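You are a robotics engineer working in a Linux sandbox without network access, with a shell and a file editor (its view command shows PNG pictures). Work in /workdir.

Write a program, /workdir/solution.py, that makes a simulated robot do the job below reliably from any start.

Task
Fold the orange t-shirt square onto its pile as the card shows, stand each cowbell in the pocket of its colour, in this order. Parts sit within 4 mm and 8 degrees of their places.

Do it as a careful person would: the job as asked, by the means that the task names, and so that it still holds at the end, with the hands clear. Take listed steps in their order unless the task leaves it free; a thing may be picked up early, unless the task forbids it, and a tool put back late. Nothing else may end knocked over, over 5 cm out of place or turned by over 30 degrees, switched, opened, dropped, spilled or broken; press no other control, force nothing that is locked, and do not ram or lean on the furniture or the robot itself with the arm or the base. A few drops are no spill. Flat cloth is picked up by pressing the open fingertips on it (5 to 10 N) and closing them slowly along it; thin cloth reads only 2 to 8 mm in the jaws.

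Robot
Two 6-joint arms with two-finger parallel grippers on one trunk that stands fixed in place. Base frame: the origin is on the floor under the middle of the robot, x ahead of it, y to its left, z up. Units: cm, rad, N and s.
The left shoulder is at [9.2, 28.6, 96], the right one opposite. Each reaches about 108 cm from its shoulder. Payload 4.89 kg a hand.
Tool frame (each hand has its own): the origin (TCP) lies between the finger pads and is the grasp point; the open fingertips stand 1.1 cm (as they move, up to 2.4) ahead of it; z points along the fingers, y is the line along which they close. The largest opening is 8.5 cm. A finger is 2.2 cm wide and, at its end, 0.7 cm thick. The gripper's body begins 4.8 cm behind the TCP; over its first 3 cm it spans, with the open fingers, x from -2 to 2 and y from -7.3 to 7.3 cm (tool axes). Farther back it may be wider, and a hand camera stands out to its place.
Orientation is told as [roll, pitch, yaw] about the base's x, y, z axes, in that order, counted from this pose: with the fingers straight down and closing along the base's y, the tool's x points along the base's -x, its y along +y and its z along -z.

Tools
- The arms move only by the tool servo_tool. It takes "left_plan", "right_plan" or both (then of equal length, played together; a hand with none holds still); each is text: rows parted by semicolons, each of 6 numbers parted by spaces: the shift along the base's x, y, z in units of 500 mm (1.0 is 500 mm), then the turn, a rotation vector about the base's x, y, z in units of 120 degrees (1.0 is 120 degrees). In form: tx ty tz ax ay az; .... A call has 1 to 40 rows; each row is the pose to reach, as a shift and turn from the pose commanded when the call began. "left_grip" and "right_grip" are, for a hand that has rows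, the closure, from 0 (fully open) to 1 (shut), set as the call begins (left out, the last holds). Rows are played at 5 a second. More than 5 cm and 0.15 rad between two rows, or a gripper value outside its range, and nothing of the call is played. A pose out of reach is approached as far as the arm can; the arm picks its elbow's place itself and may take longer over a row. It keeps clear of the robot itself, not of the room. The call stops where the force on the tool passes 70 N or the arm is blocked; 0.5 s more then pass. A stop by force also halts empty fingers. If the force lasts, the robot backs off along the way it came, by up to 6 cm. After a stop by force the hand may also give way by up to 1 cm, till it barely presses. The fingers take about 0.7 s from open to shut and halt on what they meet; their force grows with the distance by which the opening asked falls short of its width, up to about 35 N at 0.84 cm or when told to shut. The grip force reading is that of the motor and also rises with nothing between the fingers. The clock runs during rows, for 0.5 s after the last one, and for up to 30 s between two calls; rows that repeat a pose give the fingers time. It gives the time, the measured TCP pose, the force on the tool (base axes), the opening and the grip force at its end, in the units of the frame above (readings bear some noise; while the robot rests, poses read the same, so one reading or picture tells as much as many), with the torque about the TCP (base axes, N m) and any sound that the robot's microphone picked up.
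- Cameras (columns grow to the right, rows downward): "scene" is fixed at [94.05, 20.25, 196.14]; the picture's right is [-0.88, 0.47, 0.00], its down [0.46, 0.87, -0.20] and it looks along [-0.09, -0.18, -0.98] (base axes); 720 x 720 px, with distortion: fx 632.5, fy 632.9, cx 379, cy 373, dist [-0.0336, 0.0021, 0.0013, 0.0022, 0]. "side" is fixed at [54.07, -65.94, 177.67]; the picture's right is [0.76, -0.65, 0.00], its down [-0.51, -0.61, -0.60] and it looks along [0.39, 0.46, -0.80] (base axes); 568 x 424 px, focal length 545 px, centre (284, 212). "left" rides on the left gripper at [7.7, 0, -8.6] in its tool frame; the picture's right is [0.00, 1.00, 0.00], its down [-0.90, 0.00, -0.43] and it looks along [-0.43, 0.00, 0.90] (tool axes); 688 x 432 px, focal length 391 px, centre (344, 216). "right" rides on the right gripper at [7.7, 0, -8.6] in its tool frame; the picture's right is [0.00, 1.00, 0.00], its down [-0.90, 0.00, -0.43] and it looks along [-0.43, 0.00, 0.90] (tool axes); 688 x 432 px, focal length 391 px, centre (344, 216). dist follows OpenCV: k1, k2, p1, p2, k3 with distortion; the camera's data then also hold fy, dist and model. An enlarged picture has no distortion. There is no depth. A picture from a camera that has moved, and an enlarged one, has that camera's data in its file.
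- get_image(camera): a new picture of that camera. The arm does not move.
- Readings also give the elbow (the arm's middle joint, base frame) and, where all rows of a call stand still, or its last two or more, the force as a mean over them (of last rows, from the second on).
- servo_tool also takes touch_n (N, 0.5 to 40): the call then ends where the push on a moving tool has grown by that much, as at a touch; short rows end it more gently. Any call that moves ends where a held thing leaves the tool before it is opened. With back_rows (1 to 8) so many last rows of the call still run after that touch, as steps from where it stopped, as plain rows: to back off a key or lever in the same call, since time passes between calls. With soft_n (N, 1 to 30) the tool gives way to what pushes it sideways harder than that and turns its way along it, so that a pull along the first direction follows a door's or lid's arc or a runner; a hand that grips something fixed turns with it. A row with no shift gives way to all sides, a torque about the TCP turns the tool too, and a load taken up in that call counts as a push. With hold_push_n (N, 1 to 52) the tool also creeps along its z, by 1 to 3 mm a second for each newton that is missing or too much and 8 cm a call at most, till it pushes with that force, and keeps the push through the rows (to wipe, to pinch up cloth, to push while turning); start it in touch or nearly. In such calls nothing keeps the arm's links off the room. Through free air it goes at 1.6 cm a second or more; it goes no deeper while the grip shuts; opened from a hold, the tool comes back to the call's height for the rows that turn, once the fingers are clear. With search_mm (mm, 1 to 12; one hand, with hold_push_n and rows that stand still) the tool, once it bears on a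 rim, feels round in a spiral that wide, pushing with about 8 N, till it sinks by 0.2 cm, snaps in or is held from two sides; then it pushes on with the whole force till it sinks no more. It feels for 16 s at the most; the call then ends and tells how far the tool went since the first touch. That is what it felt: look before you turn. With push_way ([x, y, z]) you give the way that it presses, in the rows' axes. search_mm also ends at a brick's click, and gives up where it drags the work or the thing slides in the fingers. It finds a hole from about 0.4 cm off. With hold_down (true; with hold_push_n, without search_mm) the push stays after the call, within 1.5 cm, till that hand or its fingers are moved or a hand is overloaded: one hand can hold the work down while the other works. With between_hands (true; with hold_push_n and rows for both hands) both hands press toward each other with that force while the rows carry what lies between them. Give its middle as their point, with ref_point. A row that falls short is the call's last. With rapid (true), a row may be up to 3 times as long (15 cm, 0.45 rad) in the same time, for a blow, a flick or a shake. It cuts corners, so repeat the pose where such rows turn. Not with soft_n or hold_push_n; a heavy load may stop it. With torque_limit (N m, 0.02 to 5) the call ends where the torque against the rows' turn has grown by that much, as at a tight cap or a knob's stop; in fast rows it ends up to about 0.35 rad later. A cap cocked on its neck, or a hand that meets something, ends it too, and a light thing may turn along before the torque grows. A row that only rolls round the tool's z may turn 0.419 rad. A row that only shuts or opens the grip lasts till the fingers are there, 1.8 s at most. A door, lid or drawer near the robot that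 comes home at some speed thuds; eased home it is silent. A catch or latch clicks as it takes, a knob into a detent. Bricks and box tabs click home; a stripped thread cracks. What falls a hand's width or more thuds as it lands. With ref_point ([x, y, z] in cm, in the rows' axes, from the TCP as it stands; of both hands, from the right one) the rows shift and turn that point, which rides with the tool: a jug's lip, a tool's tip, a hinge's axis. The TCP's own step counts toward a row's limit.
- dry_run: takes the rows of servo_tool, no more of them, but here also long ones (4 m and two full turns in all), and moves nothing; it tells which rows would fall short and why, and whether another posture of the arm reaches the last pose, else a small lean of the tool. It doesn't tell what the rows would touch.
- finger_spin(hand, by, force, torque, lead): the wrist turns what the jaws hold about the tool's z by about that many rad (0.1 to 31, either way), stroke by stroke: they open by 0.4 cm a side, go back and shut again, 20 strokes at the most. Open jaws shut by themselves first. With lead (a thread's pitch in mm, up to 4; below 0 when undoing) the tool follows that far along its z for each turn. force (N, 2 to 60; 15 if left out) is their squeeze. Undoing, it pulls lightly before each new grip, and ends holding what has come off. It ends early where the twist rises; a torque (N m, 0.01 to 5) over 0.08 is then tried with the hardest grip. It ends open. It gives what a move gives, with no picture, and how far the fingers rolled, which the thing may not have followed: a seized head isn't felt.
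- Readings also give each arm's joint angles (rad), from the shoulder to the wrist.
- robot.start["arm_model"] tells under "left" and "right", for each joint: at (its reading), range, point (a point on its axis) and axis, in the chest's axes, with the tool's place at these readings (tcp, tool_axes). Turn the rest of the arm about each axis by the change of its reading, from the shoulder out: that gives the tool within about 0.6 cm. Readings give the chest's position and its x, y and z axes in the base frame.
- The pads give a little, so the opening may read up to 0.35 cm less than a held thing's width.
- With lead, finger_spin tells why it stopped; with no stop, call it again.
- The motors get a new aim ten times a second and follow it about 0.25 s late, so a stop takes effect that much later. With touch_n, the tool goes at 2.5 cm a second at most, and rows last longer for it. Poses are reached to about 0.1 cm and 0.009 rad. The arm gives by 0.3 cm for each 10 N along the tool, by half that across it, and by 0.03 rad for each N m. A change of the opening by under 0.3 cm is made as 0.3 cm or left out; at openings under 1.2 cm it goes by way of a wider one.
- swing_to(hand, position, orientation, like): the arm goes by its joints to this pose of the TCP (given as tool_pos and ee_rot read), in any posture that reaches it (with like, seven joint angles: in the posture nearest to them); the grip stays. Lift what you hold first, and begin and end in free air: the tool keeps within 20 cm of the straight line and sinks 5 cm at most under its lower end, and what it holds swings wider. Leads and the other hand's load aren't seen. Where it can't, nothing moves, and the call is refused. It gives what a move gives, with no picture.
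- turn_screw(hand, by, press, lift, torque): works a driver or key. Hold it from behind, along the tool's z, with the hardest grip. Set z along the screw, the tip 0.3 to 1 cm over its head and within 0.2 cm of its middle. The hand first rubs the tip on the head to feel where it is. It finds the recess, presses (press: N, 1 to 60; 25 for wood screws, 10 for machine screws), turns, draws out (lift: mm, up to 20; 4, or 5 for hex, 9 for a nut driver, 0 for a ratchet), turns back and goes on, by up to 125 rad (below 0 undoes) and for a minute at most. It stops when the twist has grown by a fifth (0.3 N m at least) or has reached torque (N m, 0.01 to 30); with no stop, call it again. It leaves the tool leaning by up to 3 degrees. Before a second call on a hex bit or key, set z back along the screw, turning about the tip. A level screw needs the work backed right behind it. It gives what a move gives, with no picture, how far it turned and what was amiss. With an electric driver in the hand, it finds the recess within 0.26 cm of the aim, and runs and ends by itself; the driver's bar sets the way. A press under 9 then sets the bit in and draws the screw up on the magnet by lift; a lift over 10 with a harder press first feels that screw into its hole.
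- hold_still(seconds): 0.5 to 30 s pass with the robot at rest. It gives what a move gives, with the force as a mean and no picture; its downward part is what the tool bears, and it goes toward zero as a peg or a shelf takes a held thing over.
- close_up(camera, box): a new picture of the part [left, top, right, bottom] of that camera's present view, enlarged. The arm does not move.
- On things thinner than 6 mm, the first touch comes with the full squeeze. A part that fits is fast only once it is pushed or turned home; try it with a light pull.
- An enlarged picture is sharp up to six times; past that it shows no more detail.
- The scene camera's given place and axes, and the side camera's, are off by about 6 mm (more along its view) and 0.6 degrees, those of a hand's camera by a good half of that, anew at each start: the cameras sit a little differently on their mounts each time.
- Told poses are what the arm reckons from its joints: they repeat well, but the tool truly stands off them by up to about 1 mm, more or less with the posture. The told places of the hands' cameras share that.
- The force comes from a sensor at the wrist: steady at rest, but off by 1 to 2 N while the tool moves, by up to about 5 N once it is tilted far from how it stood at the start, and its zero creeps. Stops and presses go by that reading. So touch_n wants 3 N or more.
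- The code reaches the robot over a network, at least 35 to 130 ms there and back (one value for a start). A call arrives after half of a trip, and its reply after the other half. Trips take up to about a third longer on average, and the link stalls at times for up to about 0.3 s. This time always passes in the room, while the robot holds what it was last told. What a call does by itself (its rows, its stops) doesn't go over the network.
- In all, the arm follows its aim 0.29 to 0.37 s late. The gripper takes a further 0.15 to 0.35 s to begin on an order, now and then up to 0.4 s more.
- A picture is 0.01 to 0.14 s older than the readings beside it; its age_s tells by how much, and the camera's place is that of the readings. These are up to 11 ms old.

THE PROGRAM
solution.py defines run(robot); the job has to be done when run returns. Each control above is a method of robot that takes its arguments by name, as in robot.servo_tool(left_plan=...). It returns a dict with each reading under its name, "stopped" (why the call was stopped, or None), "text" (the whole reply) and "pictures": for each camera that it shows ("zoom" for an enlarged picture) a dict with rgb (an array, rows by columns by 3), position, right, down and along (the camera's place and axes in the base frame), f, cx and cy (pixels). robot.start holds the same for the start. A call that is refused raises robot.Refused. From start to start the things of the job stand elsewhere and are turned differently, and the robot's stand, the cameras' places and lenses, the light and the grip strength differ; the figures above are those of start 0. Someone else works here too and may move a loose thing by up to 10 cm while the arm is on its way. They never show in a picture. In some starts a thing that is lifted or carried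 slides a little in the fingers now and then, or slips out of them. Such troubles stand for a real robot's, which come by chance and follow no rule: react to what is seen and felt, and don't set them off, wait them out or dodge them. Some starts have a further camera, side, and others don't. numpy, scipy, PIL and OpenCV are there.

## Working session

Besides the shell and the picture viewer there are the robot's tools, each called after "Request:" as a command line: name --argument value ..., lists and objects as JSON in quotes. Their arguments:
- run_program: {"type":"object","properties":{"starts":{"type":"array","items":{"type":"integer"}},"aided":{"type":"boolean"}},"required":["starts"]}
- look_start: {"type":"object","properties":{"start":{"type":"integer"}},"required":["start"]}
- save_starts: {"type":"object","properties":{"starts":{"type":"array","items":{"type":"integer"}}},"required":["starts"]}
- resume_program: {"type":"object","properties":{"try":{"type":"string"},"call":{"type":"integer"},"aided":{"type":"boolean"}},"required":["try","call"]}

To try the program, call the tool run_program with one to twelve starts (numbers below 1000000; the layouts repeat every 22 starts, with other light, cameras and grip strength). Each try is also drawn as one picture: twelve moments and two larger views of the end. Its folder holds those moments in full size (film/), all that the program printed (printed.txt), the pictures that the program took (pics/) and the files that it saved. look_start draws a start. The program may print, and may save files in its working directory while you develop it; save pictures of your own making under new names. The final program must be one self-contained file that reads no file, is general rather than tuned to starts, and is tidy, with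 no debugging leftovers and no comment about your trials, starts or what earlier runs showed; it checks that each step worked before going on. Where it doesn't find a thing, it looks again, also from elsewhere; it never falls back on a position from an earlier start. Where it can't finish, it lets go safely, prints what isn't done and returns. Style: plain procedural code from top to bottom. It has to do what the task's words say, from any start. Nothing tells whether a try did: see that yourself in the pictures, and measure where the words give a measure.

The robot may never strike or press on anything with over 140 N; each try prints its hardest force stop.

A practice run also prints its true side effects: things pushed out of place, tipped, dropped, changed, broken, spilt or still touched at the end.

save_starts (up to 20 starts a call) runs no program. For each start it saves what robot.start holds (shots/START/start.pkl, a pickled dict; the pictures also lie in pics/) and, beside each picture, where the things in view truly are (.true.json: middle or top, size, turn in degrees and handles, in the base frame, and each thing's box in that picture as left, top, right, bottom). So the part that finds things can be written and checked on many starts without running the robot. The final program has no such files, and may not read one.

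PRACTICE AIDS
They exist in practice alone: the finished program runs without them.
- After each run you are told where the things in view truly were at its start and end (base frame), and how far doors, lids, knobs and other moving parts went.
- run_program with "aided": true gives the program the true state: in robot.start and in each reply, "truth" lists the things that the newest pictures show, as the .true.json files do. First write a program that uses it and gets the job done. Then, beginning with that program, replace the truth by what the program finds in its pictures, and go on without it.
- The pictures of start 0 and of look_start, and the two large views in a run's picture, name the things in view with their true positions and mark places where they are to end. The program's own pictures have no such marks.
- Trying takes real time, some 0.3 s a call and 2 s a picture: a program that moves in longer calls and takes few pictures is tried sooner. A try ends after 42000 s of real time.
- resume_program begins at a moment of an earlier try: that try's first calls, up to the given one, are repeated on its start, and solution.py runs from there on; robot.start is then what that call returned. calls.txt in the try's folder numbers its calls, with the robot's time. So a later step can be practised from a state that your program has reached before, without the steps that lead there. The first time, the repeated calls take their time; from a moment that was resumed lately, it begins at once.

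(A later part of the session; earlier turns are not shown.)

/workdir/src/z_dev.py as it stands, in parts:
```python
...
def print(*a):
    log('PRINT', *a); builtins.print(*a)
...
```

```bash
cd /workdir && cat src/e_shirt.py src/f_run.py
```

```text
# ---------------------------------------------------------------- pinching cloth

def look_at_shirt(middle, half, height, distance=50):
    """The outline of the shirt round a place; it is sought from higher up and by the other hand if need be."""
    hand = nearer_hand(np.asarray(middle))
    for hand, more in ((hand, 0), (hand, 8), (HANDS[hand == "left"], 4)):
        outline = shirt_outline(look(middle, distance + more, 12, 0.0, hand), middle, half + 2 * more, height)
        if outline is not None:
            return outline
    raise Trouble("the shirt cannot be found")


def edge_line(outline, axis, sign, low, high):
    """The straight line along one side of an outline, as its coordinate on an axis by the other coordinate."""
    marks = np.arange(low, high, 0.5)
    near = np.abs(outline[:, 1 - axis] - marks[:, None]) < 0.3
    kept = near.any(1)
    if kept.sum() < 6:
        raise Trouble("the shirt doesn't lie as it should")
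    values = sign * np.where(near, sign * outline[:, axis], -np.inf).max(1)
    for _ in range(3):
        line = np.poly1d(np.polyfit(marks[kept], values[kept], 1))
        misses = np.abs(values - line(marks))
        kept = misses < max(0.3, np.percentile(misses[kept], 85))
    return line


def extreme(outline, toward):
    """The middle of the part of an outline that lies farthest toward a bearing."""
    ahead = outline @ heading(toward)
    return outline[ahead > ahead.max() - 0.4].mean(0)


def pinch(grasps):
    """Presses open fingertips on the cloth and shuts them. Each grasp is place, turn, opening and cloth height."""
    poses = {}
    for hand, (place, turn, width, height) in grasps.items():
        turn = within_reach(hand, tips_at(place, height, turn))[1]
        poses[hand] = tips_at(place, height + 0.011 * lean_of(turn), turn, width)
        if lean_of(turn) > 56:
            raise Trouble("the shirt lies out of reach")
    travel({hand: shifted(pose, UP * 6) for hand, pose in poses.items()}, {hand: grasps[hand][2] for hand in grasps}, hold=2)
    free = {hand: push_up(hand) for hand in poses}
    move({hand: [shifted(pose, UP * 1.5), pose] for hand, pose in poses.items()}, step=3, hold=2)
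    for last in (False, False, False, True):
        lack = {hand: 7.0 - (push_up(hand) - free[hand]) for hand in poses}
        poses = {hand: shifted(pose, -UP * 0.03 * lack[hand]) for hand, pose in poses.items()}
        if last or max(lack.values()) < 5.5:
            break
        move({hand: [pose] for hand, pose in poses.items()}, hold=2)
    play({hand: [backed(pose, (tips_ahead(0) - tips_ahead(grasps[hand][2])) * share) for share in (0.25, 0.5, 0.75, 1)]
          for hand, pose in poses.items()}, dict.fromkeys(poses, 0.0))
    if max(opening(hand) for hand in poses) > 0.9:
        set_fingers(dict.fromkeys(poses, 0.0))
    if min(opening(hand) for hand in poses) >= 0.1:
        return True
    let_go(poses)
    return False


def let_go(hands, width=3.0):
    """Opens the fingers a little and draws them off the cloth."""
    play({hand: [shifted(state["aim"][hand], UP * 0.06 * row) for row in (1, 2, 3)] for hand in hands}, dict.fromkeys(hands, width))
    move({hand: [shifted(backed(state["aim"][hand], 4), UP * rise) for rise in (2, 8)] for hand in hands})


def draw_cloth(ways, step, hold=0):
    """Moves hands that hold the cloth; each way is a pair of poses for the left and the right hand."""
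    if not move({hand: [pair[index] for pair in ways] for index, hand in enumerate(HANDS)}, step=step, hold=hold):
        raise Trouble("the shirt was lost on the way")


def turned(yaw, forward=0.0, left=0.0):
    """Fingers closing across the bearing yaw, leaned to the table's left and then away from the robot."""
    return leaning(forward, 0) @ leaning(left, 90) @ grip_turn(yaw)


# ---------------------------------------------------------------- folding

def spread_shirt(line):
    """Lifts the heap by a sleeve and the other shoulder, and draws it over the table's edge so that it lies open."""
    for _ in range(4):
        middle = state["heap"].mean(0)
        state["heap"] = shirt_outline(look(middle, 38, 8, hand="right"), middle, 22, 0.8)
        if state["heap"] is None or np.linalg.norm(state["heap"].mean(0) - middle) > 5:
            survey_cloth()
            continue
        sleeve, shoulder = heap_ends(state["heap"])
        axis = bearing(shoulder - sleeve)
        local = about_z(axis)[:2, :2]
        places = sleeve + local @ (2.2, -2.1), shoulder + local @ (-1.3, 1.0)
        if pinch({"left": (places[0], grip_turn(axis - 3.5, 15), 5.0, 0.1), "right": (places[1], grip_turn(axis + 138.5, 15), 5.0, 0.15)}):
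            break
    else:
        raise Trouble("the shirt cannot be picked up")
    del state["heap"]

    def both(x, height, half, forward, inward=10):
        return tuple(tips_at((x, line + side * half), height, turned(-90 * side, forward, -inward * side)) for side in (1, -1))

    lifted = tuple(shifted(state["aim"][hand], UP * 18) for hand in HANDS)
    draw_cloth([lifted, both(8, 34, 22, 0, 20), both(-6, 32, 22, 0), both(-5, 24, 22, 0), both(12, 16, 22, 0),
                both(29, 11, 22, 20), both(29, 8, 21, 25), both(22, 1, 20, 25)], 4.2)
    let_go(HANDS, 3.5)


def lay_face_down(line, front):
    """Lifts the shirt by one side, lays it face down along the table and folds that side in."""
    for attempt in range(3):
        outline = look_at_shirt((18, line), 30, 0.4)
        collar = outline[outline[:, 0] > outline[:, 0].max() - 2.5, 1]
        neck = np.clip((collar.max() + collar.min()) / 2, line - 2, line + 2)
        width = 4.5 + 0.5 * attempt
        hem = extreme(outline[outline[:, 0] < outline[:, 0].min() + 9], 135) + (1.4, -0.7)
        shoulder = np.array([edge_line(outline, 0, 1, neck + 12, neck + 17)(neck + 15) - 1.8 - 0.3 * attempt, neck + 15])
        if pinch({"left": (hem, grip_turn(0, 33), 3.5, 0.05), "right": (shoulder, grip_turn(0, 12), width, -0.05)}):
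            break
    else:
        raise Trouble("the spread shirt cannot be picked up")
    ways = [(tips_at(hem, 10, grip_turn(0, 33)), tips_at(shoulder, 10, grip_turn(0, 12)))]
    for share, height, half in ((0.25, 23, 15), (0.6, 36, 16.5), (1.0, 44, 17)):
        middle = (hem + shoulder) / 2 * (1 - share) + np.array([18, line + 1]) * share
        apart, turn = half * heading(180 - 90 * share), grip_turn(-90 * share)
        ways.append((tips_at(middle + apart, height, leaning(25 * (1 - share), 0) @ turn),
                     tips_at(middle - apart, height, leaning(20 * (1 - share), 45) @ turn)))
    flaps = np.array([6.05, 7.3 - width / 2])

    def both(beyond, height, forward):
        """Both hands, each this far beyond the crease and this high; these may differ between the hands."""
        return tuple(tips_at((front + x, line + 1 + 19.9 * side), z, turned(-90, forward))
                     for x, z, side in np.broadcast(beyond, height, (1, -1)))

    ways += [both(15.6, 44, 0)] + [both(x - flaps, z, forward) for x, z, forward in (
        (37.6, 43, 55), (38.6, 34.5, 55), (21.6, 17, 45), (4, 4, 45), (0, 1.3, 45))]
    draw_cloth(ways, 4.1)
    draw_cloth([both(-flaps * np.cos(share * np.pi), 1 + 0.7 * flaps * np.sin(share * np.pi) + 0.3 * share, 45 - 85 * share)
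                for share in (0.25, 0.5, 0.75, 1)], 2, hold=1)
    let_go(HANDS)


def fold_far_side(line):
    """Folds the far side and its sleeve in, by the hem's corner and the sleeve's tip."""
    for attempt in range(3):
        outline = look_at_shirt((18, line), 30, 0.4)
        collar, hem = outline[:, 1].min(), outline[:, 1].max()
        near = edge_line(outline, 0, -1, collar + 9, hem - 3)
        side = edge_line(outline, 0, 1, hem - 12, hem - 2.5)(hem - 1.5)
        corner = np.array([side - 0.75 - 0.4 * attempt, edge_line(outline, 1, 1, side - 8, side - 1.5)(side - 1) - 1.3])
        tip = extreme(outline, 0)
        grasps = {"left": (corner, grip_turn(-90), 3.5, 0.0), "right": (tip - (0.75 + 0.4 * attempt, 0), grip_turn(90), 3.5, -0.05)}
        flips, edges = (45, 45), (side, tip[0])
        if lean_of(within_reach("right", tips_at(tip, 0, grip_turn(90)))[1]) > 7:
            outward = bearing(tip - state["shoulder"]["right"][:2])
            grasps["right"] = tip - (1.4 + 0.4 * attempt, 0), grip_turn(outward, 15), 3.5, -0.05
            flips, edges = (45, 20), (side, tip[0] - 4)
        if pinch(grasps):
            break
    else:
        raise Trouble("the shirt's far side cannot be picked up")

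    def over(hand, edge, flip, share):
        place = grasps[hand][0]
        radius = (place[0] - (2 * (near(place[1]) + FOLDED[1] - 0.8) - edge + 1.9)) / 2
        height = 0.5 + 0.7 * radius * np.sin(share * np.pi) + 0.9 * share
        return tips_at(place - (radius * (1 - np.cos(share * np.pi)), 0), height, leaning(flip * share, 0) @ state["aim"][hand][1])

    draw_cloth([[over(*hold, share) for hold in zip(HANDS, edges, flips)] for share in (0.15, 0.3, 0.5, 0.7, 0.85, 1)], 3, hold=1)
    let_go(HANDS)


def fold_in_half(line):
    """Brings collar and hem together with the collar on top, which turns the print up."""
    for attempt in range(3):
        outline = look_at_shirt((13, line), 28, 0.6, 46)
        collar, hem = outline[:, 1].min(), outline[:, 1].max()
        near, far = edge_line(outline, 0, -1, collar + 9, hem - 3), edge_line(outline, 0, 1, collar + 16, hem - 3)
        middle = (near + far) / 2
        hem = edge_line(outline, 1, 1, near(hem) + 2, far(hem) - 2)(middle(hem))
        width = 4.2 + 0.4 * attempt
        places = [np.array([x, outline[np.abs(outline[:, 0] - x) < 1.1, 1].min() - 0.7 + width / 2])
                  for x in middle(collar) + np.array([7.0, -7.0])]
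        order = HANDS if reaches("left", tips_at(places[0], 0, grip_turn(0, 10))) else HANDS[::-1]
        grasps = {hand: (place, leaning(7, 90) @ grip_turn(0, lean), width, 0.1) for hand, place, lean in zip(order, places, (10, 38))}
        if pinch(grasps):
            break
    else:
        raise Trouble("the shirt's collar cannot be picked up")

    def over(hand, share):
        (x, start), turn = grasps[hand][:2]
        y = start + (hem - 0.7 - (start + width / 2 - collar) - start) * share
        flip = (42, 27)[order.index(hand)] * min(1, 2 * share)
        return tips_at((x + middle(y) - middle(start), y), 0.4 + 2 * share + 12.5 * np.sin(np.pi * share) ** 0.8, leaning(flip, -90) @ turn)

    draw_cloth([[over(hand, share) for hand in HANDS] for share in (0.04, 0.12, 0.25, 0.5, 0.75, 0.88, 0.96, 0.9999)], 3, hold=1)
    let_go(HANDS)


# ---------------------------------------------------------------- onto the pile

def find_pile():
    for distance in (42, 54):
        middle = state["pile"][0]
        pile = pile_rectangle(look(middle, distance, 8, hand="right"), middle)
        if pile is not None:
            state["pile"] = pile
            if np.linalg.norm(pile[0] - middle) < 5:
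                return
    if pile is None:
        raise Trouble("the pile cannot be found")


def approach(start):
    """The curve on which the folded shirt comes to the pile's left side: its places and the collar's bearings."""
    middle, yaw, _ = state["pile"]
    bend = middle + 0.55 * np.linalg.norm(start - middle) * heading(yaw + 90)
    shares = np.linspace(0, 1, 13)[:, None]
    places = (1 - shares) ** 2 * start + 2 * shares * (1 - shares) * bend + shares ** 2 * middle
    return places, np.array([bearing(way) + 90 for way in (1 - shares) * (bend - start) + shares * (middle - bend)])


def pressing_poses(middle, yaw, height):
    """Both shut hands on opposite corners of the folded shirt, whose collar points to the bearing yaw."""
    return tuple(tips_at(middle + 8.2 * side * heading(yaw + 50), height,
                         leaning(12, yaw + 140 + 90 * side) @ grip_turn(yaw - 45 - 90 * side)) for side in (1, -1))


def turn_folded_shirt(packet):
    """Presses on two corners of the folded shirt and slides it round, to where its way to the pile begins."""
    pile = state["pile"]
    best = (np.inf,)
    for start in grid(24, 1.5)[:, :2] + packet[0]:
        yaw = approach(start)[1][0]
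        leans = [lean_of(within_reach(hand, pose)[1]) for hand, pose in zip(HANDS, pressing_poses(start, yaw, 1))] if (
            12.5 < start[0] < 26 and start[1] < packet[0][1] - 4 and to_rectangle(start, *pile) > 17) else [90]
        cost = abs(wrap(yaw - pile[1])) / 2 + np.linalg.norm(start - pile[0]) / 3 + max(0, max(leans) - 14) + 50 * (max(leans) > 80)
        if cost < best[0]:
            best = cost, start, yaw
    _, start, yaw = best
    turn = wrap(yaw - packet[1])
    travel(dict(zip(HANDS, pressing_poses(*packet[:2], 8))), dict.fromkeys(HANDS, 0.0))
    move({hand: [pose] for hand, pose in zip(HANDS, pressing_poses(*packet[:2], 1.6))}, step=3)
    play({hand: [state["aim"][hand]] * 6 for hand in HANDS}, hold_push_n=10)
    height = np.mean([tips_of(state["aim"][hand])[2] for hand in HANDS])
    ways = [pressing_poses(packet[0] + (start - packet[0]) * share, packet[1] + turn * share, height) for share in np.linspace(0, 1, 7)[1:]]
    move({hand: [pair[index] for pair in ways] for index, hand in enumerate(HANDS)}, step=1.8, hold=1, hold_push_n=10)
    move({hand: [shifted(state["aim"][hand], UP * 9)] for hand in HANDS}, step=3)
    return start, yaw


def draw_onto_pile(packet, rise=9.0, tilt=40):
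    """Pinches the folded shirt's right side, trails it onto the pile and lays that side down on the pile's edge."""
    middle, yaw, half = packet
    place = middle - (half[1] + 0.8 - 2.5) * heading(yaw + 90)
    if not pinch({"right": (place, grip_turn(yaw), 5.0, 0.6)}):
        return False
    free = 2 * half[1] - 1.8
    slope = np.hypot(rise, 0.75 * rise)
    lead = free - slope + 0.75 * rise - half[1]
    places, yaws = approach(middle)

    def hand_at(middle, yaw, lead, height, tilt):
        return tips_at(middle - lead * heading(yaw + 90), height, leaning(tilt, yaw + 90) @ grip_turn(yaw))

    way = [hand_at(middle, yaw, half[1] - 2, 2.5, 0), hand_at(middle, yaw, half[1] - 2.5, 0.8 * rise, 20)]
    for place, yaw in zip(places[2:], yaws[2:]):
        climbed = np.clip((24 - np.linalg.norm(place - places[-1])) / 12, 0, 1)
        way.append(hand_at(place, yaw, lead, rise + PILE_HEIGHT * climbed, tilt))
    for share in (0.6, 0.3, 0.0):
        height = 1.6 + (rise - 1.6) * share
        way.append(hand_at(place, yaw, lead + (half[1] - 1.8 - lead) * (1 - share ** 2), PILE_HEIGHT + height, tilt))
    if not move({"right": way}, step=2.5, hold=1):
        raise Trouble("the folded shirt was lost on its way to the pile")
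    let_go(["right"])
    return True


def overhang():
    """How far the stack stands out beyond the pile's own edges: at the collar, the left, the hem and the right."""
    middle, yaw, half = state["pile"]
    view = plan_view(look(middle, 42, 8, hand="right"), middle, 30, PILE_HEIGHT, 5)
    local = (outline_of(view, blobs(opened(cloth_mask(view), 7), 1)[0]) - middle) @ about_z(yaw)[:2, :2]
    return np.concatenate([local.max(0) - half, -local.min(0) - half])


def put_on_pile(line):
    find_pile()
    packet = rectangle_of(look_at_shirt((12, line + 9), 20, 1.0, 42), 90)
    middle, yaw = turn_folded_shirt(packet)
    for _ in range(3):
        if draw_onto_pile(rectangle_of(look_at_shirt(middle, 20, 1.0, 42), yaw)):
            overhang()
            return
    raise Trouble("the folded shirt cannot be picked up")


# ---------------------------------------------------------------- the job

def choose_workplace():
    """The line across the table about which the shirt is folded, and how far from the front edge its crease lies."""
    pile_left = box(*state["pile"], 0)[:, 1].max()
    left, right = (state["shoulder"][hand][:2] for hand in HANDS)

    def strain(line):
        def beyond(shoulder, x, y, reach):
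            return max(0.0, np.linalg.norm((x, line + y) - shoulder) - reach)

        collar = min(beyond(left, 18, -21, 93) + beyond(right, 4, 18, 100),
                     1 + beyond(left, 4, -21, 98) + beyond(right, 18, 18, 97) + beyond(right, 18, -21, 94))
        return (beyond(right, 28, 15, 98) + beyond(left, 26, 19, 92) + beyond(right, 33, -9, 92) / 2 + collar
                + max(0.0, line + 54) / 3 + abs(line - (left[1] + right[1]) / 2) / 20)

    line = min(np.arange(pile_left + 28, -30, 0.5), key=strain)
    return line, 2.4 if strain(line) < 5 else 1.4


def fold_shirt():
    line, front = choose_workplace()
    clear_area((np.array([14, line - 2]), 0.0, np.array([24, 27.5])))
    spread_shirt(line)
    lay_face_down(line, front)
    fold_far_side(line)
    fold_in_half(line)
    put_on_pile(line)


def run(robot):
    state.clear()
    state.update(robot=robot, reply=robot.start, tint={}, mount={}, bells={}, seated=set())
    first_survey()
    fold_shirt()
    survey()
    put_board_back()
    seat_bells()
    travel({})
```

```bash
cd /workdir && cat src/z_dev.py src/x_log.py src/x_full.py; cat exp/kin.py; cat rows.py
```

```text
# ================================================================ dev only
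import os, sys, time, pickle, traceback, builtins
LOG = open('log.txt', 'a')
DEV = {'n': 0, 't0': time.time(), 'shots': [], 'truth': {}, 'img': 0}
def log(*a):
    LOG.write(' '.join(str(np.round(x, 2).tolist()) if isinstance(x, (np.ndarray, float, np.floating)) else str(x) for x in a) + '\n'); LOG.flush()
def print(*a):
    log('PRINT', *a); builtins.print(*a)
def which(): return int(os.getcwd().split('start')[-1].split('_')[0])
def callers():
    f = sys._getframe(2); out = []
    while f:
        n = f.f_code.co_name
        if n in ('run', 'run_core'): break
        if n not in ('call', 'play', 'move', '<dictcomp>', '<listcomp>', '<lambda>', 'take', 'take_core', 'wrapped'): out.append(n)
        f = f.f_back
    return '<'.join(out[:3])
def note_truth(r):
    t = r.get('truth')
    if t:
        if isinstance(t, dict): t = t['things']
        DEV['last_truth'] = t
        for x in t:
            n = x['name']
            if 'folded' in n: n = 'pile%d' % (x['centre'][2] > 76)
            DEV['truth'][n] = x
def tf(p): return (state['axes'].T @ (np.array([p[0], p[1], p[2] if len(p) > 2 else 74.]) - state['origin']))
def true(name):
    t = DEV['truth'][name]; return tf(t['centre']), t.get('yaw', 0) - bearing(state['axes'][:, 0]), t.get('tilt', 0)
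class Proxy:
    def __init__(s, r): s.r = r; s.start = r.start; s.Refused = r.Refused; note_truth(r.start)
    def __getattr__(s, name):
        def call(**k):
            r = getattr(s.r, name)(**k); DEV['n'] += 1; note_truth(r)
            if name in ('servo_tool', 'hold_still'):
                keep = state['reply']; state['reply'] = r
                hs = [h for h in HANDS if h + '_plan' in k] or HANDS
                extra = [l[:140] for l in r['text'].splitlines() if any(w in l for w in ('reach', 'clear', 'short', 'sound', 'body', 'heard'))]
                log('%03d' % DEV['n'], callers(), 't=%.1f' % r['time'], 'real=%d' % (time.time() - DEV['t0']), ('STOP ' + str(r['stopped'])[:50]) if r['stopped'] else '', extra or '',
                    *['| %s %s F%s w%.2f g%.0f' % (h[0], np.round(tips_of(measured(h), min(8.5, max(0, opening(h)))), 1).tolist(), np.round(r[h + '_contact_force'], 1).tolist(), opening(h), r[h + '_finger_force']) for h in hs])
                state['reply'] = keep
            return r
        return call
take_core = take
def take(camera, *a, **k):
    shot = take_core(camera, *a, **k); DEV['shot'] = shot
    DEV['shots'].append(dict(n=DEV['n'], by=callers(), tag=DEV.get('tag'), shot={k: v for k, v in shot.items() if k != 'rgb'}, truth=dict(DEV['truth']), origin=state['origin'], axes=state['axes'],
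                             tint=dict(state['tint']), mount=dict(state['mount']), reply={k: v for k, v in state['reply'].items() if k not in ('pictures', 'truth', 'text')}))
    pickle.dump(DEV['shots'], open('shots.pkl', 'wb'))
    return shot
def draw(name, view, marks=(), lines=()):
    o = view['rgb'].copy(); p0 = view['places'][0, 0]; sc = view['scale']
    P = lambda q: (int(round((q[1] - p0[1]) * sc)), int(round((q[0] - p0[0]) * sc)))
    for L in lines:
        cv2.polylines(o, [np.array([P(q) for q in L], np.int32)], True, (0, 255, 0), 1)
    for q in marks: cv2.circle(o, P(q), 3, (255, 0, 255), -1)
    o = np.ascontiguousarray(o[::-1, ::-1]); H, W = o.shape[:2]
    for g in range(-150, 100, 5):
        u, v = W - 1 - P((g, g))[0], H - 1 - P((g, g))[1]
        cv2.line(o, (u, H - 7), (u, H), (255, 255, 255), 1); cv2.line(o, (0, v), (7, v), (255, 255, 255), 1)
        if g % 10 == 0: cv2.putText(o, str(g), (u - 10, H - 10), 0, 0.35, (255, 255, 255), 1); cv2.putText(o, str(g), (9, v + 4), 0, 0.35, (255, 255, 255), 1)
    DEV['img'] += 1; cv2.imwrite('s%02d_%s.jpg' % (DEV['img'], name), o[..., ::-1])

def wrap_log(name, show):
    f = globals()[name]
    def wrapped(*a, **k):
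        r = f(*a, **k)
        try: show(r, *a, **k)
        except Exception as e: log('showfail', name, repr(e))
        return r
    globals()[name] = wrapped
def tb(c):
    try: return true(c + ' cowbell')
    except KeyError: return np.full(3, np.nan), 0, 0
wrap_log('survey', lambda r, *a: log('SURVEY board', state['board'][0], state['board'][1], *['%s%s%s' % (c[:3], np.round(bell_place(p), 1).tolist(), '' if stands(p) else ' LYING') for c, p in state['bells'].items()], 'seated', len(state['seated'])))
wrap_log('choose_workplace', lambda r: log('WORKPLACE', r[0], r[1], 'base y', r[0] + state['origin'][1], 'pile', *state['pile']))
wrap_log('carry_bell', lambda r, c, *a, **k: log('CARRIED', c, r, k))
wrap_log('lower_bell', lambda r, *a: log('LOWER', r))
wrap_log('pick_bell', lambda r, c, g: log('PICK', c, None if r is None else (r[0], round(lean_of(r[1][1])), r[2], np.round(bell_place(r[3]), 1).tolist())))
def show_held(r, shot, hand, exp):
    c = min(COLOURS, key=lambda c: np.linalg.norm(tb(c)[0] - r[0] - 2.9 * UP)); t = tb(c); R = measured(hand)[1]
    log('HELD', c, 'fit-exp', (r[0] - exp[0]) @ R, 'swing', np.degrees(Rotation.from_matrix(R.T @ r[1] @ exp[1].T @ R).as_rotvec()[1]), 'true-exp', (t[0] - exp[0] - 2.9 * exp[1][:, 2]) @ R, 'tilt', t[2],
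        'true-fit', (t[0] - r[0] - 2.9 * r[1][:, 2]) @ R, 'board true-fit', (true('prize board')[0][:2] - state['board'][0]) @ R[:2] if 'prize board' in DEV['truth'] else '')
wrap_log('held_bell', show_held)
wrap_log('check_pockets', lambda r: log('CHECK', r, sorted(state['seated'])))

def shirt_truth():
    t = DEV['truth'].get('orange t-shirt')
    return '' if t is None else str({k: np.round(tf(v) if np.ndim(v) == 1 and len(v) == 3 and k != 'size' else [tf(q) for q in v] if np.ndim(v) == 2 else v, 1).tolist() for k, v in t.items() if k not in ('name', 'box') and not isinstance(v, (str, dict))})
def pile_truth():
    return ' '.join('%s %s %.0f' % (n, np.round(true(n)[0], 1).tolist(), wrap(true(n)[1] + 90, 180)) for n in ('pile0', 'pile1') if n in DEV['truth'])
pinch_core = pinch
def pinch(grasps, *a, **k):
    DEV['shots'][-1].setdefault('marks', []).extend([(h, g[0], g[1], g[2]) for h, g in grasps.items()]); pickle.dump(DEV['shots'], open('shots.pkl', 'wb'))
    r = pinch_core(grasps, *a, **k); log('PINCH', callers(), r, *['%s %s w%.2f' % (h[0], np.round(g[0], 1).tolist(), opening(h)) for h, g in grasps.items()]); return r
def keep_outline(r, *a, **k):
    DEV['shots'][-1]['outline'] = r; DEV['shots'][-1]['args'] = a[1:]; pickle.dump(DEV['shots'], open('shots.pkl', 'wb'))
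wrap_log('shirt_outline', keep_outline)
wrap_log('look_at_shirt', lambda r, *a, **k: log('SHIRT', callers(), 'x', r[:, 0].min(), r[:, 0].max(), 'y', r[:, 1].min(), r[:, 1].max(), 'area', cv2.contourArea(r.astype(np.float32)), 'rect', *rectangle_of(r)))
wrap_log('find_pile', lambda r: log('PILE', *state['pile'], pile_truth()))
wrap_log('turn_folded_shirt', lambda r, p: log('TURN', *p, '->', *r))
wrap_log('overhang', lambda r: log('OVERHANG', r, pile_truth(), shirt_truth()))

draw_core = draw_onto_pile
def draw_onto_pile(packet):
    rise, tilt = [(9, 40), (11, 45), (7, 30)][which() // 22 % 3]
    log('DRAW', *packet, rise, tilt); return draw_core(packet, rise, tilt)
def run(robot):
    robot = Proxy(robot); state.clear(); state.update(robot=robot, reply=robot.start, tint={}, mount={}, bells={}, seated=set())
    try:
        first_survey()
        try: fold_shirt()
        except Trouble:
            log(traceback.format_exc()); let_go(HANDS); look((18, -55), 54, 12, 0.0); travel({}); return
        survey(); put_board_back(); seat_bells(); travel({})
    except Exception: log(traceback.format_exc())
BASE={'left':np.array([6.,42,96]),'right':np.array([6.,-42,96])}
SIDE={'left':1.,'right':-1.}
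UP=np.array([0,0,1.])
def arm(h,p,R):
    s=SIDE[h]; z=R[:,2]; W=p-24.2*z; d=W-BASE[h]; rho=np.hypot(d[0],d[1])
    phi=np.arctan2(d[1],d[0])+s*np.arcsin(min(1,13.4/rho))
    u=np.array([np.cos(phi),np.sin(phi),0]); v=np.array([-u[1],u[0],0])
    a=np.cross(z,v); sn=np.linalg.norm(a); a/=sn
    W2=W-10*a; e=W2-BASE[h]; eu,ez=e@u,e[2]; D=np.hypot(eu,ez)
    c=np.clip((42.5**2+D*D-39.2**2)/(2*42.5*D),-1,1); el=np.arctan2(ez,eu)+np.arccos(c)
    E=BASE[h]+42.5*(np.cos(el)*u+np.sin(el)*UP)
    q6=np.arctan2(-R[:,1]@a,-R[:,0]@a)
    W1=W2+s*12.7*v
    return dict(spare=81.65-D,q6=q6,sn=sn,W=W,W2=W2,W1=W1,E=E-s*.7*v,Eu=E-s*13.8*v,Sh=BASE[h]-s*13.8*v,phi=phi,v=v,a=a)
def capsules(h,p,R,w=0):
    k=arm(h,p,R); z=R[:,2]; cam=p+R@[7.7,0,-9.5]; y=R[:,1]*(w/2+.5)
    return k,[(k['Sh'],k['Eu'],5.8),(k['Eu'],k['E'],6),(k['E'],k['W1'],4.3),(k['W1'],k['W2'],4.6),(k['W2'],k['W'],4.6),(k['W']-5*z,p-13*z,4.4),(p-13*z,p-8*z,4.4),(p-5*z-y,p-5*z+y,2.4),(p-2*z,p+1.2*z,1.2),(cam,cam,2.8)]
def segd(a,b,c,d):
    t=np.linspace(0,1,12)[:,None]; P=a+(b-a)*t; e=d-c; u=np.clip((P-c)@e/max(e@e,1e-9),0,1)[:,None]
    return np.linalg.norm(P-c-u*e,axis=1).min()
def clear(l,r):
    A=capsules('left',*l)[1]; B=capsules('right',*r)[1]
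    return min(segd(a,b,c,d)-ra-rb for a,b,ra in A for c,d,rb in B)
def audit(plans):
    n=len(next(iter(plans.values()))); P={h:plans.get(h,[S[h]]*n) for h in SIDE}; out=''
    for h in plans:
        K=[capsules(h,*q) for q in P[h]]
        out+=' %s: spare %.1f q6 %.1f..%.1f sn %.2f low %.1f'%(h[0],min(k['spare'] for k,c in K),min(k['q6'] for k,c in K),max(k['q6'] for k,c in K),min(k['sn'] for k,c in K),min(min(a[2],b[2])-r for k,c in K for a,b,r in c[:8]+c[9:])-74)
    return out+' clear %.1f'%min(clear(l,r) for l,r in zip(P['left'],P['right']))
_play=play
def play(plans,tag='',**kw):
    if os.environ.get('MOCK'): print('  AUDIT',tag,len(next(iter(plans.values()))),audit(plans))
    return _play(plans,tag,**kw)
"""montage of cloth stages: python3 rows.py 'runpattern' [scale] -> tmp/a.jpg"""
from dl import *
G=core('a_base.py','b_see.py','c_find.py'); g=type('g',(),G); st=G['state']
def setup2(s):
    st.clear(); st.update(origin=s['origin'],axes=s['axes'],reply=s['reply'],tint=dict(s['tint']),mount=dict(s['mount'])); g.set_frame(s['origin'][:2],g.bearing(s['axes'][:,0])); return s['shot']
def centre(sh):
    d=sh['along']+(-0.19)*sh['down']*1.0; d=sh['along']*np.cos(.148)-sh['down']*np.sin(.148); return (sh['position']-d*sh['position'][2]/d[2])[:2]
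def cell(s,half=27,sc=4,h=None,mid=None):
    sh=setup2(s); a=s.get('args'); o=s.get('outline')
    if mid is None: mid=(o.max(0)+o.min(0))/2 if o is not None else centre(sh)
    if h is None: h=a[2] if a else 4.1
    v=g.plan_view(sh,mid,half,h,sc); im=v['rgb'].copy(); p0=v['places'][0,0]
    P=lambda q:np.round((np.asarray(q)[...,1::-1]-p0[::-1])*sc).astype(np.int32)
    if o is not None and OUT: cv2.polylines(im,[P(o)],True,(0,255,0),1)
    for hand,p,R,w in s.get('marks',[]):
        y=R[:2,1]/np.linalg.norm(R[:2,1]); cv2.line(im,tuple(P(p-y*w/2).tolist()),tuple(P(p+y*w/2).tolist()),(255,0,255) if hand=='left' else (0,0,255),2)
    for n,c in (('pile0',(0,0,255)),('pile1',(0,255,255))):
        if n in s['truth'] and o is None:
            t=tru(s,n); cv2.polylines(im,[P(g.box(t[0][:2],t[1]+90,np.array([10.95,9.1]),0))],True,c,1)
    return label(im[::-1,::-1],'%d/%d %d %s'%(s['start'],s['start']%22,s['n'],s['by'].split('<')[1 if s['by'].startswith('look<') and not s['by'].startswith('look<look') else -1][:12]))
OUT='-n' not in sys.argv
if __name__=='__main__':
    A=[a for a in sys.argv[1:] if a[0]!='-']; sc=float(A[1]) if len(A)>1 else 4; only=A[2].split(',') if len(A)>2 else None; half=float(A[3]) if len(A)>3 else 27; rows={}
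    for s in shots(A[0]):
        by=s['by']
        if (only and any(w in by for w in only)) or (not only and ('outline' in s or any(w in by for w in('overhang','find_pile')) or by=='look')): rows.setdefault(s['dir'],[]).append(cell(s,half,sc))
    if only: out=tile([c for r in rows.values() for c in r],int(A[4]) if len(A)>4 else 6)
    else:
        n=max(map(len,rows.values())); out=tile([c for r in rows.values() for c in r+[r[0]*0]*(n-len(r))],n)
    save('/workdir/tmp/a.jpg',out)
```

```bash
cd /workdir && cat mock2.py; cat dl.py; cat py.sh
```

```text
"""offline audit with idealised perception: python3 mock2.py [-v] [-b] starts"""
import sys,os,time,traceback,numpy as np,cv2
from mock import Mock,K,R0,Rot
from dev_util import load,tile,save
PARTS='a_base b_see c_find d_things e_shirt f_run'.split()
if '-d' in sys.argv: PARTS+=['z_dev','x_log','x_full']; os.makedirs('/workdir/tmp/mock_start5',exist_ok=True); os.chdir('/workdir/tmp/mock_start5'); open('log.txt','w')
def dense(P): 
    P=np.array(P+P[:1],float); r=np.concatenate([[0],np.cumsum(np.linalg.norm(np.diff(P,axis=0),axis=1))]); t=np.arange(0,r[-1],.15); return np.stack([np.interp(t,r,P[:,i]) for i in(0,1)],1)
def go(k,verbose,bells_only):
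    G={}; exec(compile(''.join(open('/workdir/src/%s.py'%p).read() for p in PARTS),'core','exec'),G); st=G['state']; m=Mock(k); T=m.T; g=type('g',(),G)
    W={}; ev=[]
    def tf(n): t=T[n]; return (st['axes'].T@(np.array(t['centre'])-st['origin']))[:2],t['yaw']-g.bearing(st['axes'][:,0]) if 'yaw' in t else 0
    def init():
        if W: return
        W['board']=tf('prize board'); W['home']=W['board']; W['bells']={c:g.bell_pose(*tf(c+' cowbell')) for c in g.COLOURS}; W['bells0']=dict(W['bells']); W['heap']=tf('orange t-shirt')[0]; W['held']=None; W['stage']=0
        PILES={0:(19,-99,14),3:(15,-98,-7),4:(21,-101,-2),5:(15,-97,9),6:(18,-92,10),7:(18,-95,-10),9:(18,-100,0),13:(22,-89,20),14:(20,-85,5),15:(18,-102,0),16:(20,-88,0),17:(20,-95,0),19:(18,-94,0),21:(18,-91,0)}
        n=[n for n in T if 'folded' in n]; W['pile']=(tf(n[0])[0],g.wrap(tf(n[0])[1]+90,180),np.array([10.9,9.1])) if n else (np.array(PILES[k%22][:2],float),PILES[k%22][2],np.array([10.9,9.1]))
    def inview(sh,p): uv=g.pixels(sh,np.array([*p,2.])); return 15<uv[0]<673 and 15<uv[1]<(420 if abs(uv[0]-344)<110 else 265)
    def spot_board(sh): init(); return W['board'] if inview(sh,W['board'][0]) else None
    def near(p): return min(W['bells'],key=lambda c:np.linalg.norm(g.bell_place(W['bells'][c])-p))
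    G.update(note_mount=lambda *a:None,table_edge=(lambda f:lambda v,a:f(v,a) if 'left' not in st['tint'] and 'right' not in st['tint'] else (0.,0.))(G['table_edge']),spot_board=spot_board,fit_board=lambda *a:W['board'],pocket_colours=lambda *a:list(g.COLOURS),
      spot_bell=lambda sh,c,*a:(1,W['bells'][c]) if inview(sh,g.bell_place(W['bells'][c])) else (0,None),spot_bell_on_board=lambda *a:(0,None),fit_bell=lambda sh,p,*a:(1,W['bells'][near(p)]),bell_colour=lambda sh,pose:near(g.bell_place(pose)),held_bell=lambda sh,h,e:e,
      pile_rectangle=lambda *a:W['pile'],overhang=lambda *a:np.zeros(4))
    nt=G['note_tint']; G['note_tint']=lambda sh,*a:nt(sh,*a) if sh['camera']=='scene' else st['tint'].update({sh['camera']:0})
    circle=lambda c,r:np.array([c+r*g.heading(a) for a in range(0,360,4)])
    G['cloth_bodies']=lambda sh:[dense(g.box(*W['pile'],0)[:,:2].tolist()),circle(W['heap'],9)]
    th={0:0,3:4,4:41,8:26,10:-2,11:-5,13:9,14:37,16:10,18:38,19:15,21:20}.get(k%22,20)
    G['heap_ends']=lambda o:(W['heap']+12*g.heading(90+th),W['heap']+11*g.heading(th-83))
    def shirt(sh,middle,half,h):
        s=W['stage']; L,F=W.get('line',(0,0))
        if s==0: return circle(W['heap'],10)
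        if s==1: return dense([(4,15.5),(21,16),(22,22),(28,17),(32,7),(34,6),(33,0),(34,-6),(32,-7),(28,-17),(22,-22),(21,-16),(4,-16.5)])+(0,L)
        if s==2: return dense([(0,22),(24.5,22),(25,-2),(29,-2),(32.5,-9),(22,-18),(14,-21),(2,-21),(0,-18)])+(F,L)
        if s==3: return dense([(0,22),(18,22),(18,-18),(14,-21),(3,-21),(0,-18)])+(F,L)
        if s==4: return dense([(0,22),(18.5,22),(18.5,0),(0,0)])+(F,L)
        return dense(g.box(*W['turned'],np.array([11,9.2]),0)[:,:2].tolist())
    G['shirt_outline']=shirt
    def after(name,fn):
        f=G[name]
        def w(*a,**kw): r=f(*a,**kw); fn(r,*a); return r
        G[name]=w
    for i,n in enumerate(['spread_shirt','lay_face_down','fold_far_side','fold_in_half']): after(n,lambda r,*a,i=i:W.update(stage=i+1))
    after('turn_folded_shirt',lambda r,*a:(W.update(stage=5,turned=r),ev.append('start %s yaw %.0f (pile %.0f, %.0f cm)'%(np.round(r[0]).tolist(),r[1],W['pile'][1],np.linalg.norm(r[0]-W['pile'][0])))))
    after('choose_workplace',lambda r:(W.update(line=r),ev.append('line %.1f (base %.0f) front %.1f'%(r[0],r[0]+st['origin'][1],r[1]))))
    after('clear_area',lambda r,*a:W.update(cleared=(W['board'],dict(W['bells']))))
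    after('carry_bell',lambda r,c,*a:ev.append(c[:2]+('' if r else '!')))
    after('slide_board',lambda r,goal:ev.append('board'))
    pinch=G['pinch']
    def pinch2(gr):
        ev.append('P'+'/'.join('%s%d>%d'%(h[0],g.lean_of(x[1]),g.lean_of(g.within_reach(h,g.tips_at(x[0],x[3],x[1]))[1])) for h,x in gr.items())); return pinch(gr)
    G['pinch']=pinch2
    servo=m.servo_tool
    def pose(h): p,R=m.P[h]; return st['axes'].T@(p-st['origin']),st['axes'].T@R@R0
    def servo2(**kw):
        before={h:pose(h) for h in m.P}; w0=dict(m.w); servo(**kw); stopped=None
        for h in m.P:
            H=W.get('held')
            if H and H[0]==h:
                if m.w[h]>H[2]+.2 and h+'_grip' in kw: W['held']=None
                else:
                    m.w[h]=H[2]
                    if H[1]=='board':
                        b=g.carried((np.array([*W['board'][0],0]),g.about_z(W['board'][1])),before[h],pose(h)); W['board']=(b[0][:2],W['board'][1]+g.wrap(g.bearing(b[1][:,0])-W['board'][1]))
                    else:
                        b=g.carried(W['bells'][H[1]],before[h],pose(h)); fl=1.8 if g.to_rectangle(b[0][:2],*W['board'],g.BOARD_HALF)<0 else 0
                        if b[0][2]<fl-.01: m.P[h]=(m.P[h][0]+[0,0,fl-b[0][2]],m.P[h][1]); b=g.shifted(b,g.UP*(fl-b[0][2])); stopped='touch'
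                        W['bells'][H[1]]=b
            elif W and m.w[h]<w0[h]-.5:
                p=pose(h)[0]; c=near(p[:2]); caller=[f.name for f in traceback.extract_stack()]
                if 'pick_bell' in caller and p[2]<7: W['held']=(h,c,2.0 if w0[h]<5 else 3.0); m.w[h]=W['held'][2]
                elif 'slide_board' in caller and p[2]<4: W['held']=(h,'board',6.5); m.w[h]=6.5
        return m.rep(stopped=stopped,**{h+'_contact_force':[0,0,7. if g.tips_of(pose(h))[2]<1.5 else 0] for h in m.P})
    m.servo_tool=servo2
    if bells_only:
        for n in('spread_shirt','lay_face_down','fold_far_side','fold_in_half','put_on_pile'): G[n]=lambda *a:st.pop('heap',0)
    t=time.time(); err=''
    G['print']=lambda *a:ev.append('PRINT '+' '.join(map(str,a)))
    try: G['run'](m)
    except Exception as e: err=repr(e) if isinstance(e,G['Trouble']) else traceback.format_exc()[-700:]
    print('== %d sim %.0f s, %d calls, cpu %.0f:'%(k,m.t,m.n,time.time()-t),' '.join(ev),err)
    for i in m.issues[:(99 if verbose else 5)]: print('     ',i[:150])
    im=np.full((240,400,3),60,np.uint8); P=lambda q:(np.stack([10-np.asarray(q)[...,1],72-np.asarray(q)[...,0]],-1)*3).astype(np.int32)
    poly=lambda q,c:cv2.polylines(im,[P(q)],True,c,1)
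    poly(g.box((34,-61),0,(34,61),0),(200,200,200)); poly(g.box(*W['pile'],0),(255,128,0)); poly(circle(W['heap'],10),(255,128,0)); poly(g.box(*W['home'],g.BOARD_HALF,0),(120,120,120))
    if 'line' in W: poly(g.box((14,W['line'][0]-2),0,(24,27.5),0),(0,200,0))
    b,bs=W.get('cleared',(W['board'],W['bells'])); poly(g.box(*b,g.BOARD_HALF,0),(255,255,0))
    for c in bs: poly(circle(g.bell_place(bs[c]),1.7),(255,255,255)); poly([g.bell_place(bs[c]),g.bell_place(W['bells0'][c])],(120,120,255))
    if 'turned' in W: poly(g.box(*W['turned'],(11,9),0),(255,0,255))
    cv2.putText(im,str(k),(5,15),0,.5,(255,255,0)); return im
if __name__=='__main__':
    A=sys.argv[1:]; save('/workdir/tmp/a.jpg',tile([go(int(k),'-v' in A,'-b' in A) for k in A if k[0]!='-'],5))
import sys,glob,pickle,numpy as np,cv2,os
sys.path.insert(0,'/workdir')
from dev_util import tile,save
def core(*parts):
    G={}; exec(compile(''.join(open('/workdir/src/'+p).read() for p in parts),'core','exec'),G); return G
def shots(pat,tag=None,by=None):
    for d in sorted(glob.glob('/workdir/runs/'+pat)):
        if not os.path.exists(d+'/shots.pkl'): continue
        files=[f for f in sorted(glob.glob(d+'/pics/*.png'),key=lambda f:int(os.path.basename(f).split('_')[0])) if not os.path.basename(f).startswith('000_')]
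        for i,s in enumerate(pickle.load(open(d+'/shots.pkl','rb'))):
            if tag and not (s['tag'] or '').startswith(tag): continue
            if by and by not in s['by']: continue
            f=files[i:i+1]
            if not f: continue
            s['shot']['rgb']=cv2.imread(f[0])[...,::-1].copy(); s['dir']=d; s['start']=int(d.split('start')[-1].split('_')[0]); s['file']=f[0]
            yield s
def tru(s,name):
    t=s['truth'][name]; return s['axes'].T@(np.array(t['centre'])-s['origin']),t.get('yaw',0)-np.degrees(np.arctan2(s['axes'][1,0],s['axes'][0,0])),t.get('tilt',0)
def label(im,t): im=np.ascontiguousarray(im); cv2.putText(im,str(t),(3,13),0,.45,(255,255,0),1); return im
def setup(G,s,cal={}):
    """put the core's state to that of a saved shot; returns the shot, calibrated"""
    st=G['state']; st.clear(); h=s['shot']['camera']
    st.update(origin=s['origin'],axes=s['axes'],reply=s['reply'],tint=dict(s['tint']),mount=dict(s['mount']))
    G['set_frame'](s['origin'][:2],G['bearing'](s['axes'][:,0]))
    pic=dict(s['shot']); pic['position']=s['axes']@pic['position']+s['origin']
    for n in('right','down','along'): pic[n]=s['axes']@pic[n]
    if h!='scene' and h not in s['mount']:
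        k=(s['dir'],h)
        if k not in cal:
            sv=[x for x in shots(os.path.basename(s['dir'])) if x['shot']['camera']==h]; sv=sv[-1] if s['start']%22==16 and h=='left' else sv[0]
            p2=dict(sv['shot'])
            for n in('right','down','along'): p2[n]=sv['axes']@p2[n]
            st['reply']=sv['reply']; G['note_mount'](h,p2); G['note_tint'](sv['shot'],(30,-60),(28,58)); cal[k]=(st['mount'][h],st['tint'][h]); st['reply']=s['reply']
        st['mount'][h],st['tint'][h]=cal[k]
    return G['in_table_frame'](pic,h)
#!/bin/bash
cd /workdir; PYTHONPATH=/workdir:$PYTHONPATH python3 "$@"
```

```bash
cd /workdir && cat mock.py
```

```text
import sys,os,pickle,numpy as np
from scipy.spatial.transform import Rotation as Rot
from dev_util import load
R0=np.diag([-1.,1,-1]); UP=np.array([0,0,1.])
K={'np':np,'S':{},'play':None}; exec(open('/workdir/exp/kin.py').read().split('def audit')[0],K)
class Mock:
    class Refused(Exception): pass
    def __init__(s,k,verbose=False):
        d,T=load(k); s.start=d; d['truth']=list(T.values()); s.t=0; s.issues=[]; s.n=0; s.T=T
        s.P={h:(np.array(d[h+'_tool_pos']),np.eye(3)) for h in('left','right')}; s.w={'left':8.5,'right':8.5}
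    def rep(s,**k):
        r=dict(s.start); r['text']=''; r['time']=round(s.t,1); r.pop('truth'); r['stopped']=None; s.n+=1
        for h in s.P: r[h+'_tool_pos']=list(s.P[h][0]); r[h+'_ee_rot']=list(Rot.from_matrix(s.P[h][1]).as_euler('xyz')); r[h+'_gripper_width']=s.w[h]
        r.update(k); return r
    def servo_tool(s,**k):
        Q={}; n=0
        for h in s.P:
            if h+'_plan' not in k: continue
            rows=np.array([[float(x) for x in r.split()] for r in k[h+'_plan'].split(';')]); assert len(rows)<=40 and n in(0,len(rows)); n=len(rows)
            p,R=s.P[h]; Q[h]=[(p+r[:3]*50,Rot.from_rotvec(r[3:]*np.radians(120)).as_matrix()@R) for r in rows]
            for a,b in zip([s.P[h]]+Q[h],Q[h]): assert np.linalg.norm(a[0]-b[0])<=5.0 and Rot.from_matrix(a[1]@b[1].T).magnitude()<=0.15,(np.linalg.norm(a[0]-b[0]),Rot.from_matrix(a[1]@b[1].T).magnitude())
            if h+'_grip' in k: s.w[h]=max(0.3,8.5*(1-k[h+'_grip']))
        A={h:[(p,R@R0) for p,R in Q.get(h,[s.P[h]]*n)] for h in s.P}; out=[]
        for h in Q:
            C=[K['capsules'](h,*q) for q in A[h]]; sp=min(c[0]['spare'] for c in C); q6=max(abs(c[0]['q6']) for c in C); low=min(min(a[2],b[2])-r for _,c in C for a,b,r in c[:8]+c[9:])-74
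            if sp<0.4: out.append('%s spare %.1f'%(h,sp))
            if q6>3.0: out.append('%s q6 %.2f'%(h,q6))
            if low<0.8: out.append('%s low %.1f'%(h,low))
            if min(c[0]['sn'] for c in C)<.4: out.append(h+' singular')
            near=min(np.hypot(*q[0][:2]) for q in A[h])
            if near<33: out.append('%s trunk %.0f'%(h,near))
            s.P[h]=Q[h][-1]
        cl=min(K['clear'](l,r) for l,r in zip(A['left'],A['right']))
        if cl<2.5: out.append('clear %.1f'%cl)
        if out:
            f=sys._getframe(2); names=[]
            while f and len(names)<4:
                if f.f_code.co_name not in('call','play','move','wrapped'): names.append('%s:%d'%(f.f_code.co_name,f.f_lineno))
                f=f.f_back
            s.issues.append('%03d %s %s'%(s.n+1,'<'.join(names),out))
        s.t+=n*.2+.6
        return s.rep()
    def get_image(s,camera):
        c=dict(s.start['pictures'][camera])
        if camera in s.P:
            p,R=s.P[camera]; R=R@R0; c.update(position=p+R@[7.7,0,-8.6],right=R@[0,1.,0],down=R@[-.903,0,-.43],along=R@[-.43,0,.903])
        return s.rep(pictures={camera:c})
    def close_up(s,camera,box): return s.rep(pictures={'zoom':s.start['pictures'][camera]})
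    def hold_still(s,seconds): s.t+=seconds; return s.rep()
if __name__=='__main__':
    for k in map(int,sys.argv[1:]):
        os.environ['MOCK']='1'; d=f'/workdir/tmp/mock_start{k}'; os.makedirs(d,exist_ok=True); os.chdir(d)
        if os.path.exists('log.txt'): os.remove('log.txt')
        G={}; exec(compile(open('/workdir/solution.py').read(),'/workdir/solution.py','exec'),G); m=Mock(k); G['run'](m); print('== start',k,'time %.0f'%m.t,'calls',m.n)
        for i in m.issues: print('   ',i)
        t=open('log.txt').read()
        if 'Traceback' in t: print(t[t.index('Traceback'):][-900:])
```

```bash
cd /workdir && ls runs | tail -14 && python3 rows.py '015*' 3.2 && python3 -c "
import cv2; print(cv2.imread('/workdir/tmp/a.jpg').shape)"
```

```text
013_start1143
014_start1205
015_start1320
015_start1343
015_start1366
015_start1390
015_start1413
015_start1436
015_start1460
015_start1484
015_start1508
015_start1533
015_start1559
015_start1575
(1903, 1384, 3)
```

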